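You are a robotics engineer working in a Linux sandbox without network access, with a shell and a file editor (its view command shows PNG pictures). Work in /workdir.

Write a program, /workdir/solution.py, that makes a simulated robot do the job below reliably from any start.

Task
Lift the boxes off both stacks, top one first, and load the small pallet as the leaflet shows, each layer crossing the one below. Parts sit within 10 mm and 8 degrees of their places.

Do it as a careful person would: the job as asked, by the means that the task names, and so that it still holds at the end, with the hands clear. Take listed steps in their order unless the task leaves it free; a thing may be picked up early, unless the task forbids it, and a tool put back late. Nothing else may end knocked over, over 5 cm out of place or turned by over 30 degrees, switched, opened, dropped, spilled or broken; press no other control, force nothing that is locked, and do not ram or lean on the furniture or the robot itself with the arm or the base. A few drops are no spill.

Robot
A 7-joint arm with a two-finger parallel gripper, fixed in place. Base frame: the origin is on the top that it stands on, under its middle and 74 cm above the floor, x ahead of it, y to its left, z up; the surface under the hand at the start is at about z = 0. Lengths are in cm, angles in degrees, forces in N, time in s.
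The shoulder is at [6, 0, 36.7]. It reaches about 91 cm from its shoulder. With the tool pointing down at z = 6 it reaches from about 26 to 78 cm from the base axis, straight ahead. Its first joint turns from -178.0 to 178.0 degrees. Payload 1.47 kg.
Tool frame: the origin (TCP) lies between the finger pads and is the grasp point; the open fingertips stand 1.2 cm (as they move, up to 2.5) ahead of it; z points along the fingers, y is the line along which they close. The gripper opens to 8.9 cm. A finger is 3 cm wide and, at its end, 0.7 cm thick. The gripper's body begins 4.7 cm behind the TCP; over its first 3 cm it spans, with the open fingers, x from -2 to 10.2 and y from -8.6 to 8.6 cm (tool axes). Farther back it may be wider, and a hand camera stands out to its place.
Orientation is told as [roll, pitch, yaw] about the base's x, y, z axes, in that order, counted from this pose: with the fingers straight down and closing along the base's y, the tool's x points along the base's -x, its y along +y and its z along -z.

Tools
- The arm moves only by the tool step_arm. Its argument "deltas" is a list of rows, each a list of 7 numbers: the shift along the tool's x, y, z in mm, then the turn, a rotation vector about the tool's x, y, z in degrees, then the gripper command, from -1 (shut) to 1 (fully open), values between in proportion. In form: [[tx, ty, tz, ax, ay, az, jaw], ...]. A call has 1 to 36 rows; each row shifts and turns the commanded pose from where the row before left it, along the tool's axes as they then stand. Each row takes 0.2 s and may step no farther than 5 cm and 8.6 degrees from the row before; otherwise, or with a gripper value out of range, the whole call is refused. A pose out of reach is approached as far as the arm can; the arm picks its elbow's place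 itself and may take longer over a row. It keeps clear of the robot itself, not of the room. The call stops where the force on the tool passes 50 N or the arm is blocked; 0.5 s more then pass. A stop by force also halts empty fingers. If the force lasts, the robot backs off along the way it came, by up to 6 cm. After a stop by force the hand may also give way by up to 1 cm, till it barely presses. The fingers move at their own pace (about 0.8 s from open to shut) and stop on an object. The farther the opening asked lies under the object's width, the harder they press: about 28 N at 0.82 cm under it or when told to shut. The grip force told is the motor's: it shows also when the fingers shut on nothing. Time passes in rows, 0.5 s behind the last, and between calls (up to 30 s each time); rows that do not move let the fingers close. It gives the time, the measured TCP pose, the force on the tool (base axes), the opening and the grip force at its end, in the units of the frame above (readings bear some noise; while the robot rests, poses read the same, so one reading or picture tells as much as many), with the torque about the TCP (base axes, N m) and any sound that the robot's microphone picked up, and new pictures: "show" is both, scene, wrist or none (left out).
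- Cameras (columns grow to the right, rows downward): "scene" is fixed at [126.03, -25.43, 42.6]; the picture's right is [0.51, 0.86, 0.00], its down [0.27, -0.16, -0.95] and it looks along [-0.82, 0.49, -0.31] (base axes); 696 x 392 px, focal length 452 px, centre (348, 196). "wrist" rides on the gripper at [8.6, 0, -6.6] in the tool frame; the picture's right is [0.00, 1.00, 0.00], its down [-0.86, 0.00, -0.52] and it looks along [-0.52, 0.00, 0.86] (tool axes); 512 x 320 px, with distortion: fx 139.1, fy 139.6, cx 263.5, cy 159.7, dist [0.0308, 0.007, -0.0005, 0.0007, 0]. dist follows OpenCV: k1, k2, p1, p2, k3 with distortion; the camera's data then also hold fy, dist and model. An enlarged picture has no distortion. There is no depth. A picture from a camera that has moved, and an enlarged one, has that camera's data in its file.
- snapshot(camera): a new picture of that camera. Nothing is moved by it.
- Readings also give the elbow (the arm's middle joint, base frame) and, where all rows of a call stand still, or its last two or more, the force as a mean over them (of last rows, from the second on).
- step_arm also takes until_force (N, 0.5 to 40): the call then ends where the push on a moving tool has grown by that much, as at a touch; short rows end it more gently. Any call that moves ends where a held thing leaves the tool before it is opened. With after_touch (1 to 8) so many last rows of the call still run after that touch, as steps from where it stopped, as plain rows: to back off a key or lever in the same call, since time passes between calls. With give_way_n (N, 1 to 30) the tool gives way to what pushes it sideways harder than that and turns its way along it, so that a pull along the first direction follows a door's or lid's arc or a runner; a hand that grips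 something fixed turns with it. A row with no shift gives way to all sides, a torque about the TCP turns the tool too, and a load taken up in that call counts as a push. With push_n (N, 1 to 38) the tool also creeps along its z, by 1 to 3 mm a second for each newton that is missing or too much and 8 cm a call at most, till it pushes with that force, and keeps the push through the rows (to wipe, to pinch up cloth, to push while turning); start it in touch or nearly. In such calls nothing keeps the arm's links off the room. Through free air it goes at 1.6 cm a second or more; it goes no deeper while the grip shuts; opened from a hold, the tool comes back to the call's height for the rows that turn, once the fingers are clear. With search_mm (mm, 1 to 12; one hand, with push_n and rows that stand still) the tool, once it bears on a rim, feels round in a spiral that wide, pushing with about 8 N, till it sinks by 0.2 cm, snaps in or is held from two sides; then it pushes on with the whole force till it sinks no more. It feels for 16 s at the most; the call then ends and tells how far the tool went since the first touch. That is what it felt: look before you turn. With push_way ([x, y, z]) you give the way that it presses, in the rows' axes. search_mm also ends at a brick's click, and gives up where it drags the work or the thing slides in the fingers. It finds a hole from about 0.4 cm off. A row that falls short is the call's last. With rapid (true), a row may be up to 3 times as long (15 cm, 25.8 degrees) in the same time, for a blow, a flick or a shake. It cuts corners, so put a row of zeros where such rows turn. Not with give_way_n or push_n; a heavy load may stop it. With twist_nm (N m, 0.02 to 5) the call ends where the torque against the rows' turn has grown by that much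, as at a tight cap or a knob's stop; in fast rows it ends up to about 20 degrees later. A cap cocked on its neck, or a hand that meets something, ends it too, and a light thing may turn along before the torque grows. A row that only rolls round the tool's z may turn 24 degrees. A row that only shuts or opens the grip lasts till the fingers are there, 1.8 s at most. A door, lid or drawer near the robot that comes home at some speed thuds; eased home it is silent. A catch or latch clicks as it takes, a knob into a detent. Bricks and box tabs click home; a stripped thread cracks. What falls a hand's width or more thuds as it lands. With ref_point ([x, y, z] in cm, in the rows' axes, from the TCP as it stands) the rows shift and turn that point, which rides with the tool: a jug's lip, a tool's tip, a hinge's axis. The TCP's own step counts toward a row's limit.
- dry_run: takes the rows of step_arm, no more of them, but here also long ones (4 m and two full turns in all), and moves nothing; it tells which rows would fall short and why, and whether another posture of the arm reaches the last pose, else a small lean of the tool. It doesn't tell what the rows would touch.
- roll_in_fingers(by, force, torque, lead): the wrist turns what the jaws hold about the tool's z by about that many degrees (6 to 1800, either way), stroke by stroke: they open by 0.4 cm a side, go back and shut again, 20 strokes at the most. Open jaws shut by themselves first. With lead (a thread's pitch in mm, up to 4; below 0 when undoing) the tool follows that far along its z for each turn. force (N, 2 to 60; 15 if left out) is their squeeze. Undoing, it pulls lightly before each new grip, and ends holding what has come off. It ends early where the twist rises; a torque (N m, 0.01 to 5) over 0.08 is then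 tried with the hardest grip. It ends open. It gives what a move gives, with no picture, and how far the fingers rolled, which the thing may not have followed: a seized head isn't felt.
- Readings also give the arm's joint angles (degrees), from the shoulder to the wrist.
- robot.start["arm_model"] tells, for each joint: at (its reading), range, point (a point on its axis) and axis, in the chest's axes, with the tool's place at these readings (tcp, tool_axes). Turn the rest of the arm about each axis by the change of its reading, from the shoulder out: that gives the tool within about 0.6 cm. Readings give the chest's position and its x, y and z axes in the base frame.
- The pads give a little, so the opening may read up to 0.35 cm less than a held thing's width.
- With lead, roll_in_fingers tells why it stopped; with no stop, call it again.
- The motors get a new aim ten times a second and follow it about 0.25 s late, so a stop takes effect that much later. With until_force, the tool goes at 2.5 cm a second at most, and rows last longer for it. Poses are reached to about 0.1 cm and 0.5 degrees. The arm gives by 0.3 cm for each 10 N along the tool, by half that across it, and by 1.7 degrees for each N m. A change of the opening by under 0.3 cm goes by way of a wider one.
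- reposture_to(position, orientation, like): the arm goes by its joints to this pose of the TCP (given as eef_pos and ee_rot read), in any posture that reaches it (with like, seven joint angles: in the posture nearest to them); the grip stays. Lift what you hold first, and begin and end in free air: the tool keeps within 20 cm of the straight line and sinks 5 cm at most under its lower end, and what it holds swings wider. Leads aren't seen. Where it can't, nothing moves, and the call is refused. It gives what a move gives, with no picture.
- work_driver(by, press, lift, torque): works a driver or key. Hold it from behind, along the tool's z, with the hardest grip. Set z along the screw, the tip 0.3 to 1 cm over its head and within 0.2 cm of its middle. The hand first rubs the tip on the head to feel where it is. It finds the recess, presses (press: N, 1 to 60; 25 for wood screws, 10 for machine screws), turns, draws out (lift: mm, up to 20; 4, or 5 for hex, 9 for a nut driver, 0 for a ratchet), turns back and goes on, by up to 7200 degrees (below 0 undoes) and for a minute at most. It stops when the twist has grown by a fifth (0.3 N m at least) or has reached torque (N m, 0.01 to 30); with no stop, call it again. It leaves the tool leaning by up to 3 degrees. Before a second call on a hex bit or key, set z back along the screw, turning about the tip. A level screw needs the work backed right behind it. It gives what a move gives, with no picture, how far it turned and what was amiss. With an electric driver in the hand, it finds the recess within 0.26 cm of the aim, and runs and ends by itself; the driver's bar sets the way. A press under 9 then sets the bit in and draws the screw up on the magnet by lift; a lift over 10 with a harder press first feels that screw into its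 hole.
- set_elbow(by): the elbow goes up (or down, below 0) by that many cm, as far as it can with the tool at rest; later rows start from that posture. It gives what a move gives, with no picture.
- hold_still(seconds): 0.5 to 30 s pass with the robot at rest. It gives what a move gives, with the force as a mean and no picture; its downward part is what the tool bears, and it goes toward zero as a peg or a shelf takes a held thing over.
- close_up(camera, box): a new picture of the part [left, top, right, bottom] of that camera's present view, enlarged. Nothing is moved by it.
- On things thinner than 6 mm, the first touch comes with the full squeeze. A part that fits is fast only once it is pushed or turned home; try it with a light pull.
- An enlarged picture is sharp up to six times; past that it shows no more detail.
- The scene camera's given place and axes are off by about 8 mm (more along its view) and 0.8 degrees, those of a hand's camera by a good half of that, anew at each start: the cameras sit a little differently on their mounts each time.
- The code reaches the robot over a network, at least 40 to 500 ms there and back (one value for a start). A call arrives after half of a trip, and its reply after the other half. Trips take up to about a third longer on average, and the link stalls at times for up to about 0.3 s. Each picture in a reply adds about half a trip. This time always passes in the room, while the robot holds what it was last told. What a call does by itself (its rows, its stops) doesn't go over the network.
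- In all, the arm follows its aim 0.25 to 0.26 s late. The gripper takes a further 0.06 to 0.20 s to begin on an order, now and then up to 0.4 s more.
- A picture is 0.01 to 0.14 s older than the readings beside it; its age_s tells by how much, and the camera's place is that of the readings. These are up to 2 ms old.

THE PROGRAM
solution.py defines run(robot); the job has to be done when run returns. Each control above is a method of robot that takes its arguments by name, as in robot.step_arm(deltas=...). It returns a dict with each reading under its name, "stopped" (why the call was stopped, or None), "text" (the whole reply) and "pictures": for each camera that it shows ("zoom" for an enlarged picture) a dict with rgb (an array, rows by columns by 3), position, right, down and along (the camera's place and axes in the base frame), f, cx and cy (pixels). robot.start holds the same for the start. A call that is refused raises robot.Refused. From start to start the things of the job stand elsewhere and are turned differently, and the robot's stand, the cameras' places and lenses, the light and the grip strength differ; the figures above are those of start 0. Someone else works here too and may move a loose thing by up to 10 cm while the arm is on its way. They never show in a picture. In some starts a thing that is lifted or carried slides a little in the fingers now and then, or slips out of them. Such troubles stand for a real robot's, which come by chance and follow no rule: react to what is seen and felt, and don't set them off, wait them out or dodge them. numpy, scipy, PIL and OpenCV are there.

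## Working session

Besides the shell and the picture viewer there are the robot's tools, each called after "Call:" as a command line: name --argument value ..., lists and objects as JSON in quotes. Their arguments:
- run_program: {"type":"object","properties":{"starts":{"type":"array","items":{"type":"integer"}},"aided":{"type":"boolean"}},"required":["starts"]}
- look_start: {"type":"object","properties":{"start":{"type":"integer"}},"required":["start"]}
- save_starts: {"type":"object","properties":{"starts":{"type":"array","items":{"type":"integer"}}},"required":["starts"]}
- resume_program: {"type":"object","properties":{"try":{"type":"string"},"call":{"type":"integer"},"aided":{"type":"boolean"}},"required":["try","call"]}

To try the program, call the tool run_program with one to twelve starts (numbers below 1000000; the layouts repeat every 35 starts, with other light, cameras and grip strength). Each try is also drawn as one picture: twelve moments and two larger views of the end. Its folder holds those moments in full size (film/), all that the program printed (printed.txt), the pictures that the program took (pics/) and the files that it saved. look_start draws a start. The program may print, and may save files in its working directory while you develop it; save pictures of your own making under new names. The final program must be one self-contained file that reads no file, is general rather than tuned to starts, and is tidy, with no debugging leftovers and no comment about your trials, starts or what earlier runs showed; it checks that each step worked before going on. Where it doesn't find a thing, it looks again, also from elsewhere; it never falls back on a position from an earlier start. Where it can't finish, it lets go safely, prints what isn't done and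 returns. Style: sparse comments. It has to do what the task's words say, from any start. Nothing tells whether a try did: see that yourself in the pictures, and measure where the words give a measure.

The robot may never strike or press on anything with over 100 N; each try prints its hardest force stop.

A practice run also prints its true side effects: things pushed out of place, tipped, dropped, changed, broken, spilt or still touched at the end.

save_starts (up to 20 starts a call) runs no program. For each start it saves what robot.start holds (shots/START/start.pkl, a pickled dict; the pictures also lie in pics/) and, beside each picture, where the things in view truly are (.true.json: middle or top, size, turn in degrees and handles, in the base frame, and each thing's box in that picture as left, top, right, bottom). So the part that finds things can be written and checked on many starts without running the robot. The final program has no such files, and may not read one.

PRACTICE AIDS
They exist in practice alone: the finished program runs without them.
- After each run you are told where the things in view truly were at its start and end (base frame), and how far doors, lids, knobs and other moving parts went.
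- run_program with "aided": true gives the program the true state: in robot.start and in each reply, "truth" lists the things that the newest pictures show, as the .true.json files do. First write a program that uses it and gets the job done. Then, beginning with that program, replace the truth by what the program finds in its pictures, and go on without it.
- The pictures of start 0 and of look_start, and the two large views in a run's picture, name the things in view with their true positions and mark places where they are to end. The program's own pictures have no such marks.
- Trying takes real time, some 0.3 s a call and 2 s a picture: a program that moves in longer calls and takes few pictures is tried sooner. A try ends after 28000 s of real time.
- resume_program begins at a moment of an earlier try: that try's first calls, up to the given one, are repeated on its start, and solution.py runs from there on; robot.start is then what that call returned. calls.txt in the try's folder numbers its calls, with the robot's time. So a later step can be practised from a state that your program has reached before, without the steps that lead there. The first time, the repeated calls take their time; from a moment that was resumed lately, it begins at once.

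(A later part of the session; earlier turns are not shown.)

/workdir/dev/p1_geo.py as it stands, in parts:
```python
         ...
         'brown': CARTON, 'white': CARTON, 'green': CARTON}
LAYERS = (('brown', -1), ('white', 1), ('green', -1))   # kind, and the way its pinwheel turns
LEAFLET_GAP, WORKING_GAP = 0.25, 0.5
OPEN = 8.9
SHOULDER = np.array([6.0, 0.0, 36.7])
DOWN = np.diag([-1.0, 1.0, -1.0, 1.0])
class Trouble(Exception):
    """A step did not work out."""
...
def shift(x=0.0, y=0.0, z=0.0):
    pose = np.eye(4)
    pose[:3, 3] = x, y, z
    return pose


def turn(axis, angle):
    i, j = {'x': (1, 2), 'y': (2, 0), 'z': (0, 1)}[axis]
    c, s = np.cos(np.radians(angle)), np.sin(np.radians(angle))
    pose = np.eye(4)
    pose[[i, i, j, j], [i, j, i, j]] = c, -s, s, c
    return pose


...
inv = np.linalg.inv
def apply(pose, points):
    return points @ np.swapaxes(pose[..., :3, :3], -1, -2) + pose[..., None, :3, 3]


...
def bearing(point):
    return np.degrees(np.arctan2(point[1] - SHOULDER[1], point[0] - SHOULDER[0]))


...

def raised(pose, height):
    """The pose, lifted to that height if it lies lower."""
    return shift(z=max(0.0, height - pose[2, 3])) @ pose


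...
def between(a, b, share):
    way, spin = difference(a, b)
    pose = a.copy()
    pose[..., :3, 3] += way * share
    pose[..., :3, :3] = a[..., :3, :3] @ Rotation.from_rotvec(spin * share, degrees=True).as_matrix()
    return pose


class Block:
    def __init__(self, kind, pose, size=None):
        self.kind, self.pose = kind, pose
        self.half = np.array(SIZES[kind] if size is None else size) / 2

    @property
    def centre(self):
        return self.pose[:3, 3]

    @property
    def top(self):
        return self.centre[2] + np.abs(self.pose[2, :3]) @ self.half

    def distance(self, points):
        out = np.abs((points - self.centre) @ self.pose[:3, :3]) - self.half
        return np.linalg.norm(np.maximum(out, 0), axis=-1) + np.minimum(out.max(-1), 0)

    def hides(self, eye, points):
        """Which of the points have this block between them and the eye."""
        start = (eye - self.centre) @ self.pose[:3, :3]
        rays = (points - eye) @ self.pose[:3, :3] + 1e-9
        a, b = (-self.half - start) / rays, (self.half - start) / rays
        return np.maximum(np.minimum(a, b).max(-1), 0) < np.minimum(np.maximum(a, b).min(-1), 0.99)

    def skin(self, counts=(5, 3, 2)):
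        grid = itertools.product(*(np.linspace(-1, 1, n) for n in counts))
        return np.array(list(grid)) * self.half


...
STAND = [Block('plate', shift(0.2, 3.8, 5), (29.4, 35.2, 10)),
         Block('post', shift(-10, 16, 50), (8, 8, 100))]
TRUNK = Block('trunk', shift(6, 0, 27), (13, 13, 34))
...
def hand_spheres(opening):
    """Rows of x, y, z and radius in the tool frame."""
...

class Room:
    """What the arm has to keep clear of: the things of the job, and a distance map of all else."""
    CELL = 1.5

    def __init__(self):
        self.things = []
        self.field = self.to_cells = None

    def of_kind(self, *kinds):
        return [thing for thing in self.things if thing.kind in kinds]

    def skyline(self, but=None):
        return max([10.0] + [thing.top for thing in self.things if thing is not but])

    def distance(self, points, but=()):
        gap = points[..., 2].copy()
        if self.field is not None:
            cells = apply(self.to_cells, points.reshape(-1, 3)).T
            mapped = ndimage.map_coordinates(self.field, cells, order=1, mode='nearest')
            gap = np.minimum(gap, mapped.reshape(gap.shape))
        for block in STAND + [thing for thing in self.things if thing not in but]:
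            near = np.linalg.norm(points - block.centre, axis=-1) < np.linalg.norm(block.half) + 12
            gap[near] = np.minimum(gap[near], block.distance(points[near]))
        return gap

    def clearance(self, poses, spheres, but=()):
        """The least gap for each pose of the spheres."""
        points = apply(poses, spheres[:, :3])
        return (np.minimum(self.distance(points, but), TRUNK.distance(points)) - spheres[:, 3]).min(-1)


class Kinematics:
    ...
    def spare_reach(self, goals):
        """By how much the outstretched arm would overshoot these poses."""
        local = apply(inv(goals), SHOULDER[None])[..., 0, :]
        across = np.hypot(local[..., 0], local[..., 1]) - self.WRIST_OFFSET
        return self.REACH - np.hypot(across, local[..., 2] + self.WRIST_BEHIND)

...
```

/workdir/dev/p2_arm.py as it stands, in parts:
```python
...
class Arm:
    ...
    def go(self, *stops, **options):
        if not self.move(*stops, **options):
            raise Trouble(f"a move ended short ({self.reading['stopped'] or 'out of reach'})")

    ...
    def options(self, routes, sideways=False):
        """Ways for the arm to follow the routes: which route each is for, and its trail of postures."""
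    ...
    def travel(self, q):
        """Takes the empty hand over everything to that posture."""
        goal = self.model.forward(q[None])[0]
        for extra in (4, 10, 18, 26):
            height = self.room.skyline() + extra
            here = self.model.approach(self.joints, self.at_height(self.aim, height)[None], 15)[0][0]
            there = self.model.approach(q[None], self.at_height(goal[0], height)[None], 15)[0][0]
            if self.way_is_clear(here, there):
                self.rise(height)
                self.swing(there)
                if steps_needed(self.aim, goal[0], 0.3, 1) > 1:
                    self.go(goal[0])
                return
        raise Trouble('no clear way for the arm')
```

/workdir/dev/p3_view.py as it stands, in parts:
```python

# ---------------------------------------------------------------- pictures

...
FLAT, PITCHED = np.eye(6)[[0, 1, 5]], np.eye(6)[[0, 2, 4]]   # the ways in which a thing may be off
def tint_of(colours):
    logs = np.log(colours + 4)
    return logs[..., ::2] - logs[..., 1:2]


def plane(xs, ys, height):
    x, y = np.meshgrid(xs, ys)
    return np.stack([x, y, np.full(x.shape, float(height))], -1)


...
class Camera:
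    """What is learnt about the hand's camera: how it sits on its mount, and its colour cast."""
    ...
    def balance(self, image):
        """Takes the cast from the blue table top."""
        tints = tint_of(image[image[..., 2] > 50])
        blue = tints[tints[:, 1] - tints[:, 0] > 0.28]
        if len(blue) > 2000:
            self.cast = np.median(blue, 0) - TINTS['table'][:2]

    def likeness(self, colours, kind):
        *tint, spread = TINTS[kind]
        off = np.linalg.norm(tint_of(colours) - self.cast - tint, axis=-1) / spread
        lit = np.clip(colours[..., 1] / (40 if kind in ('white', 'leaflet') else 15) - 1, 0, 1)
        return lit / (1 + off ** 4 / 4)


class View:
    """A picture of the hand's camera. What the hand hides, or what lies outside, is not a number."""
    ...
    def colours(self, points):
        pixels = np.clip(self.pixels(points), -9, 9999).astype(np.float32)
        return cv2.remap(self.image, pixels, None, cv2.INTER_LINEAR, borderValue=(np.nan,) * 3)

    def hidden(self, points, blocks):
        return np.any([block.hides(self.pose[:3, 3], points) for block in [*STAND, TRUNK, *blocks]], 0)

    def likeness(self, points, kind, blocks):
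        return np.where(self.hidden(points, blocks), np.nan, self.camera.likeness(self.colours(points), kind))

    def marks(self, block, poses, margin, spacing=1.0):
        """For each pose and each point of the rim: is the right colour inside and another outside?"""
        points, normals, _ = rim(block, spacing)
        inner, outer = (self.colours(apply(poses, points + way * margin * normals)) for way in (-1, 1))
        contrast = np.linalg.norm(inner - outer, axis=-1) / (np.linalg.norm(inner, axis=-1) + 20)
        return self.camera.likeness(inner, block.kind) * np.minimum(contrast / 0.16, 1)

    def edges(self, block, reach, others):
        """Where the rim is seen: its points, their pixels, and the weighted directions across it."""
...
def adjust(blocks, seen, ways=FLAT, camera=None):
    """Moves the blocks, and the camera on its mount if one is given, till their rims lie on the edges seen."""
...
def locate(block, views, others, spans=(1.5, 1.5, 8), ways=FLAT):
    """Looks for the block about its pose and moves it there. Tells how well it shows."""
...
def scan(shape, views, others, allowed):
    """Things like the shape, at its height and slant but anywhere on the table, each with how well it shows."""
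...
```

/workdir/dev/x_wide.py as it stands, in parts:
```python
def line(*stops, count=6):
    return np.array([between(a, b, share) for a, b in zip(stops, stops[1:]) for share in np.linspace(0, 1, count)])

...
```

View /workdir/tmp/s.png

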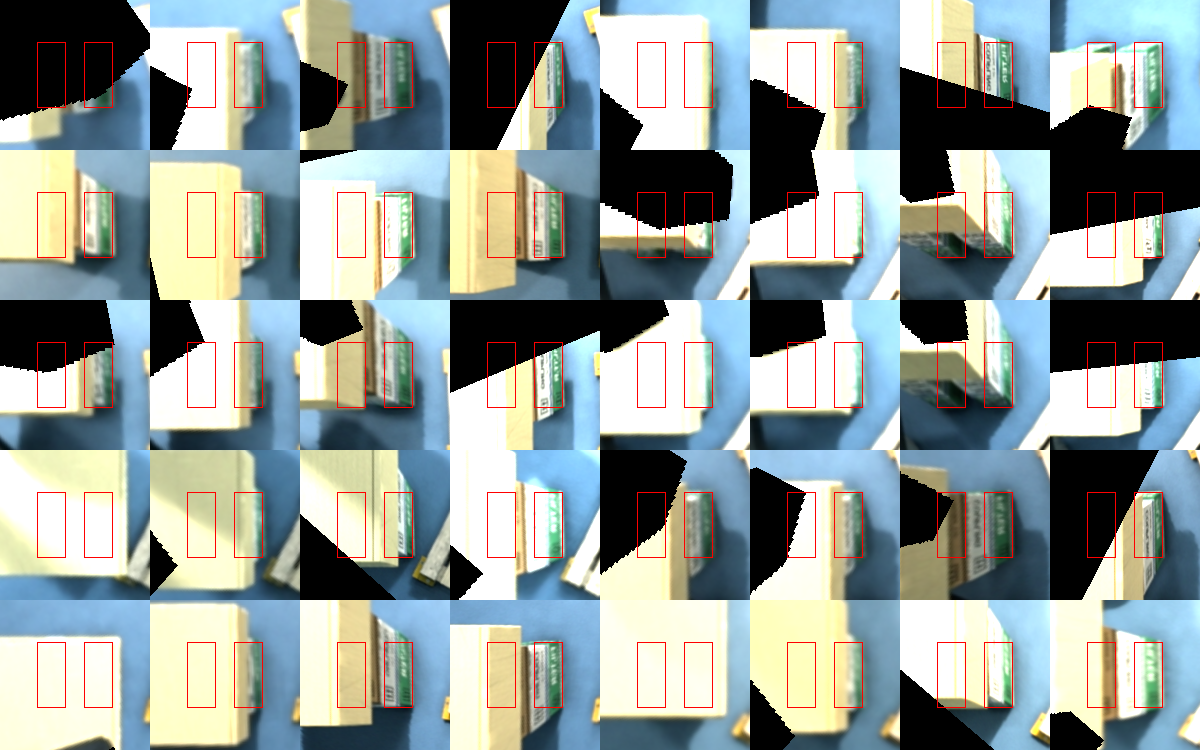

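```bash
cd /workdir; df -h . | tail -1; python3 - <<'E'
s=open('dev/p1_geo.py').read()
a=s.index('class Room:'); b=s.index('    def clearance(self')
s=s[:a]+'''class Room:
    """What the arm has to keep clear of: the things of the job, and all that stays where it is."""

    def __init__(self):
        self.things, self.fixtures = [], list(STAND)

    def of_kind(self, kind):
        return [thing for thing in self.things if thing.kind == kind]

    def blocks(self, *but):
        return self.fixtures + [thing for thing in self.things if thing not in but]

    def beneath(self, box):
        return [thing for thing in self.things if thing.top < box.top - 1 and thing.kind != 'pallet'
                and box.distance(np.append(thing.centre[:2], box.centre[2])) < 0]

    def skyline(self):
        return max([10.0] + [thing.top for thing in self.things])

    def distance(self, points, but=()):
        gap = points[..., 2].copy()
        for block in self.blocks(*but):
            near = np.linalg.norm(points - block.centre, axis=-1) < np.linalg.norm(block.half) + 12
            gap[near] = np.minimum(gap[near], block.distance(points[near]))
        return gap

'''+s[b:]
s=s.replace("""LAYERS = (('brown', -1), ('white', 1), ('green', -1))   # kind, and the way its pinwheel turns
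LEAFLET_GAP, WORKING_GAP = 0.25, 0.5
""","""WEIGHTS = {'brown': 3.6, 'white': 2.3, 'green': 1.0}
LAYERS = {'brown': -1, 'white': 1, 'green': -1}   # from the bottom up, with the way that each pinwheel turns
GAP = 0.5                                         # between the cartons of a layer
""")
s=s.replace('''def raised(pose, height):''','''def radius(points):
    return np.linalg.norm((points - SHOULDER)[..., :2], axis=-1)


def raised(pose, height):''')
s=s.replace('''class Block:
''','''def line(*stops, count=5):
    return np.array([between(a, b, share) for a, b in zip(stops, stops[1:]) for share in np.linspace(0, 1, count)])


class Block:
''')
open('dev/p1_geo.py','w').write(s)
s=open('dev/p3_view.py').read()
s=s.replace("for block in [*STAND, TRUNK, *blocks]], 0)","for block in [TRUNK, *blocks]], 0)")
s=s.replace('''    def marks(self, block''','''    def blueness(self, points, blocks):
        """Only the table is blue, and it stays so in the shade."""
        return np.where(self.hidden(points, blocks), np.nan, tint_of(self.colours(points))[..., 1] - self.camera.cast[1])

    def marks(self, block''')
open('dev/p3_view.py','w').write(s)
E
cat > dev/p4_eye.py <<'E'


# ---------------------------------------------------------------- finding things

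class Eye:
    SURE = 0.6

    def __init__(self, arm, room):
        self.arm, self.room, self.camera = arm, room, Camera()
        self.table = Block('table', np.eye(4), (400, 400, 400))
        self.views = []

    def look(self):
        rows, columns = self.arm.robot.start['pictures']['wrist']['rgb'].shape[:2]
        picture = self.arm.robot.close_up(camera='wrist', box=[0, 0, columns, rows])['pictures']['zoom']
        return View(picture, self.camera, self.arm.pose, self.arm.opening)

    def look_at(self, point, distance, twist=0):
        """A list with one view from above the point, or with none where the arm can't get there."""
        arm = self.arm
        for slant in (0, 12, -12, 24, -24, 36, -36):
            pose = (shift(*point) @ turn('z', bearing(point)) @ turn('y', -slant) @ turn('z', twist)
                    @ shift(-7, 0, distance) @ turn('y', -15) @ turn('z', 180) @ DOWN)
            if not 2 < arm.model.spare_reach(pose) < 38 or radius(pose[:3, 3]) < 25 or pose[2, 3] < self.room.skyline() + 6:
                continue
            _, trails = arm.options([[pose]])
            ease = arm.model.ease(trails, self.room, hand_spheres(OPEN))
            for i in np.argsort(np.abs(trails[:, 0, 2]) / 50 - np.minimum(ease, 4)):
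                if ease[i] > 1 and arm.travel(trails[i, 0]):
                    return [self.look()]
        return []

    def sweep(self, point):
        """Views of the point, and then of ever more of the table around it."""
        yield from self.look_at(point * (1, 1, 0), 48)
        for reach, twist, angle in itertools.product((50, 72, 32), (0, 90), (-35, 35, 0)):
            spot = shift(SHOULDER[0]) @ turn('z', bearing(point) + angle) @ shift(reach)
            yield from self.look_at(spot[:3, 3], 48, twist)

    def vacant(self, points):
        gaps = [block.distance(points) for block in self.room.blocks()]
        return (radius(points) < 92) & (self.table.distance(points) < 0) & (np.min(gaps, 0) > -0.1)

    def survey(self):
        pallet = self.find_pallet()
        self.room.things.append(pallet)
        for angle in (-35, 35):
            self.views += self.look_at((shift(SHOULDER[0]) @ turn('z', bearing(pallet.centre) + angle) @ shift(52))[:3, 3], 48)
        self.map_table(pallet)
        wide, = self.find('wide', [16.9], 1, pallet.centre)
        self.room.things += self.columns_under(wide)
        tops = self.find_columns(pallet.centre)
        blocks = [pallet, wide, *tops]
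        adjust(blocks, [(view, block, *view.edges(block, 0.3, self.room.blocks(block)))
                        for view in self.views for block in blocks], camera=self.camera)

    def find_pallet(self):
        """Finds the pallet, and from several views of it how the camera sits on its mount."""
        ahead = shift(SHOULDER[0]) @ turn('z', bearing(self.arm.pose[:3, 3])) @ shift(48)
        for first in self.sweep(ahead[:3, 3]):
            self.camera.balance(first.image)
            for score, pallet in scan(Block('pallet', shift(z=1.55)), [first], STAND, self.vacant)[:1]:
                if score < self.SURE:
                    continue
                self.views, seen = [first], []
                for twist in (90, 0, -90):
                    self.views += self.look_at(pallet.centre, 32, twist)
                for view in self.views:
                    own = Block('pallet', pallet.pose)
                    if locate(own, [view], STAND, (2, 2, 4)) > self.SURE:
                        seen.append((view, pallet, *view.edges(own, 0.3, STAND)))
                if len(seen) > 2:
                    adjust([pallet], seen, camera=self.camera)
                    return pallet
        raise Trouble('the pallet was not found')

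    def map_table(self, pallet):
        """Finds the leaflet, the table's outline and the wall, which stands on the leaflet's side."""
        sheet, more = Block('leaflet', shift(z=13.3) @ turn('x', 60)), self.sweep(pallet.centre)
        while True:
            found = scan(sheet, self.views, STAND, lambda points: np.linalg.norm(points - pallet.centre, axis=-1) < 60)
            if found and found[0][0] > self.SURE:
                break
            self.views.append(next(more, None))
            if self.views[-1] is None:
                raise Trouble('the leaflet was not found')
        leaflet = found[0][1]
        frame = shift(z=-pallet.centre[2]) @ pallet.pose
        frame = frame @ turn('z', 180 * ((leaflet.centre - pallet.centre) @ frame[:3, 1] < 0))
        grid = plane(np.arange(-110, 110), np.arange(-70, 110), 0)
        blue = np.any([view.likeness(apply(frame, grid), 'table', STAND) > 0.6 for view in self.views], 0)
        patches = ndimage.label(ndimage.binary_opening(blue, np.ones((3, 3))))[0]
        top = grid[patches == np.bincount(patches[patches > 0]).argmax()]
        low, high = top.min(0), np.maximum(top.max(0), apply(inv(frame), leaflet.centre[None])[0] + (0, 15, 0))
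        self.table = Block('table', frame @ shift(*(low + high) / 2), high - low + (10, 0, 200))
        self.room.fixtures += [leaflet, Block('wall', frame @ shift(0, high[1] + 5), (240, 10, 130))]

    def columns_under(self, wide):
        """The two columns run one way or the other: the table can't show through the right pair."""
        pairs = [[Block('brown', wide.pose @ turn('z', angle) @ shift(0, y, -4.9)) for y in (-4.65, 4.65)]
                 for angle in (0, 90)]
        blue = []
        for pair in pairs:
            points = np.vstack([apply(shift(z=height - 9.6) @ box.pose, box.skin((27, 12, 1)) * 0.97)
                                for box in pair for height in (0.1, 0.5, 1, 2, 4, 7, 10)])
            blue.append(sum((view.blueness(points[None].reshape(14, -1, 3), STAND) > 0.1).sum() for view in self.views))
        return [box for pair, count in zip(pairs, blue) if count < 2 * min(blue) + 10
                for top in pair for box in [top, *self.column_under(top)]]

    @staticmethod
    def column_under(top):
        return [Block(kind, shift(z=-4.8 * level) @ top.pose) for level, kind in enumerate(LAYERS) if level]

    def find_columns(self, point):
        tops = self.find('brown', [12.0], 2, point)
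        for top in tops:
            self.room.things += self.column_under(top)
        return tops

    def find(self, kind, heights, count, point):
        """Picks such things out from afar, checks each from close by and enters it in the room."""
        found, more = [], self.sweep(point)
        while True:
            hits = [hit for height in heights if self.views
                    for hit in scan(Block(kind, shift(z=height)), self.views, self.room.blocks(), self.vacant)]
            for score, block in sorted(hits, key=lambda hit: -hit[0])[:count + 1]:
                if score > 0.5 and self.vacant(block.centre) and self.check(block):
                    self.room.things.append(block)
                    found.append(block)
                    if len(found) == count:
                        return found
            self.views.append(next(more, None))
            if self.views[-1] is None:
                raise Trouble(f'a {kind} box was not found')

    def check(self, box):
        """Looks at the box from straight above."""
        for twist in (0, 90):
            views = self.look_at(box.centre, max(20 + box.half[1], self.room.skyline() + 10 - box.centre[2]), twist)
            self.views += views
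            if views and self.confirm(box, views):
                return True
        return False

    def confirm(self, box, views):
        """Tells whether the box shows about where it is thought to be, and if so puts its pose right."""
        seen = Block(box.kind, box.pose)
        if locate(seen, views, self.room.blocks(box)) < self.SURE:
            return False
        box.pose = seen.pose
        return True

    def recover(self, box):
        """Finds a box again that may have been moved or have fallen."""
        self.views = []
        if self.check(box):
            return
        below = self.room.beneath(box)
        self.room.things.remove(box)
        floors = {0.0} | {round(thing.top, 1) for thing in self.room.things}
        try:
            seen, = self.find(box.kind, [floor + box.half[2] for floor in floors], 1, box.centre)
            self.room.things.remove(seen)
        finally:
            self.room.things.append(box)
        if abs(seen.top - box.top) < 1 and np.linalg.norm(seen.centre - box.centre) > 3 and box.centre[2] > 3:
            for thing in below:
                thing.pose = seen.pose @ inv(box.pose) @ thing.pose
        box.pose = seen.pose

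    def in_hand(self, face, box):
        """Where a face that should be at its pose really is, between the fingers; None if it doesn't show."""
        view = self.look()
        for spans in ((1.2, 0.8, 8), (3, 1.5, 30)):
            seen = Block(face.kind, face.pose, 2 * face.half)
            if locate(seen, [view], [], spans, PITCHED) > self.SURE:
                return seen.pose
E
python3 - <<'E'
s=open('/workdir/dev/p2_arm.py').read()
s=s.replace('''        """Takes the empty hand over everything to that posture."""''','''        """Takes the empty hand over everything to that posture. Tells whether there was a clear way."""''')
s=s.replace('''                    self.go(goal[0])
                return
        raise Trouble('no clear way for the arm')''','''                    self.go(goal[0])
                return True
        return False''')
open('/workdir/dev/p2_arm.py','w').write(s)
E
```

```text
/dev/vda        252G  1.5G   80G   2% /
```

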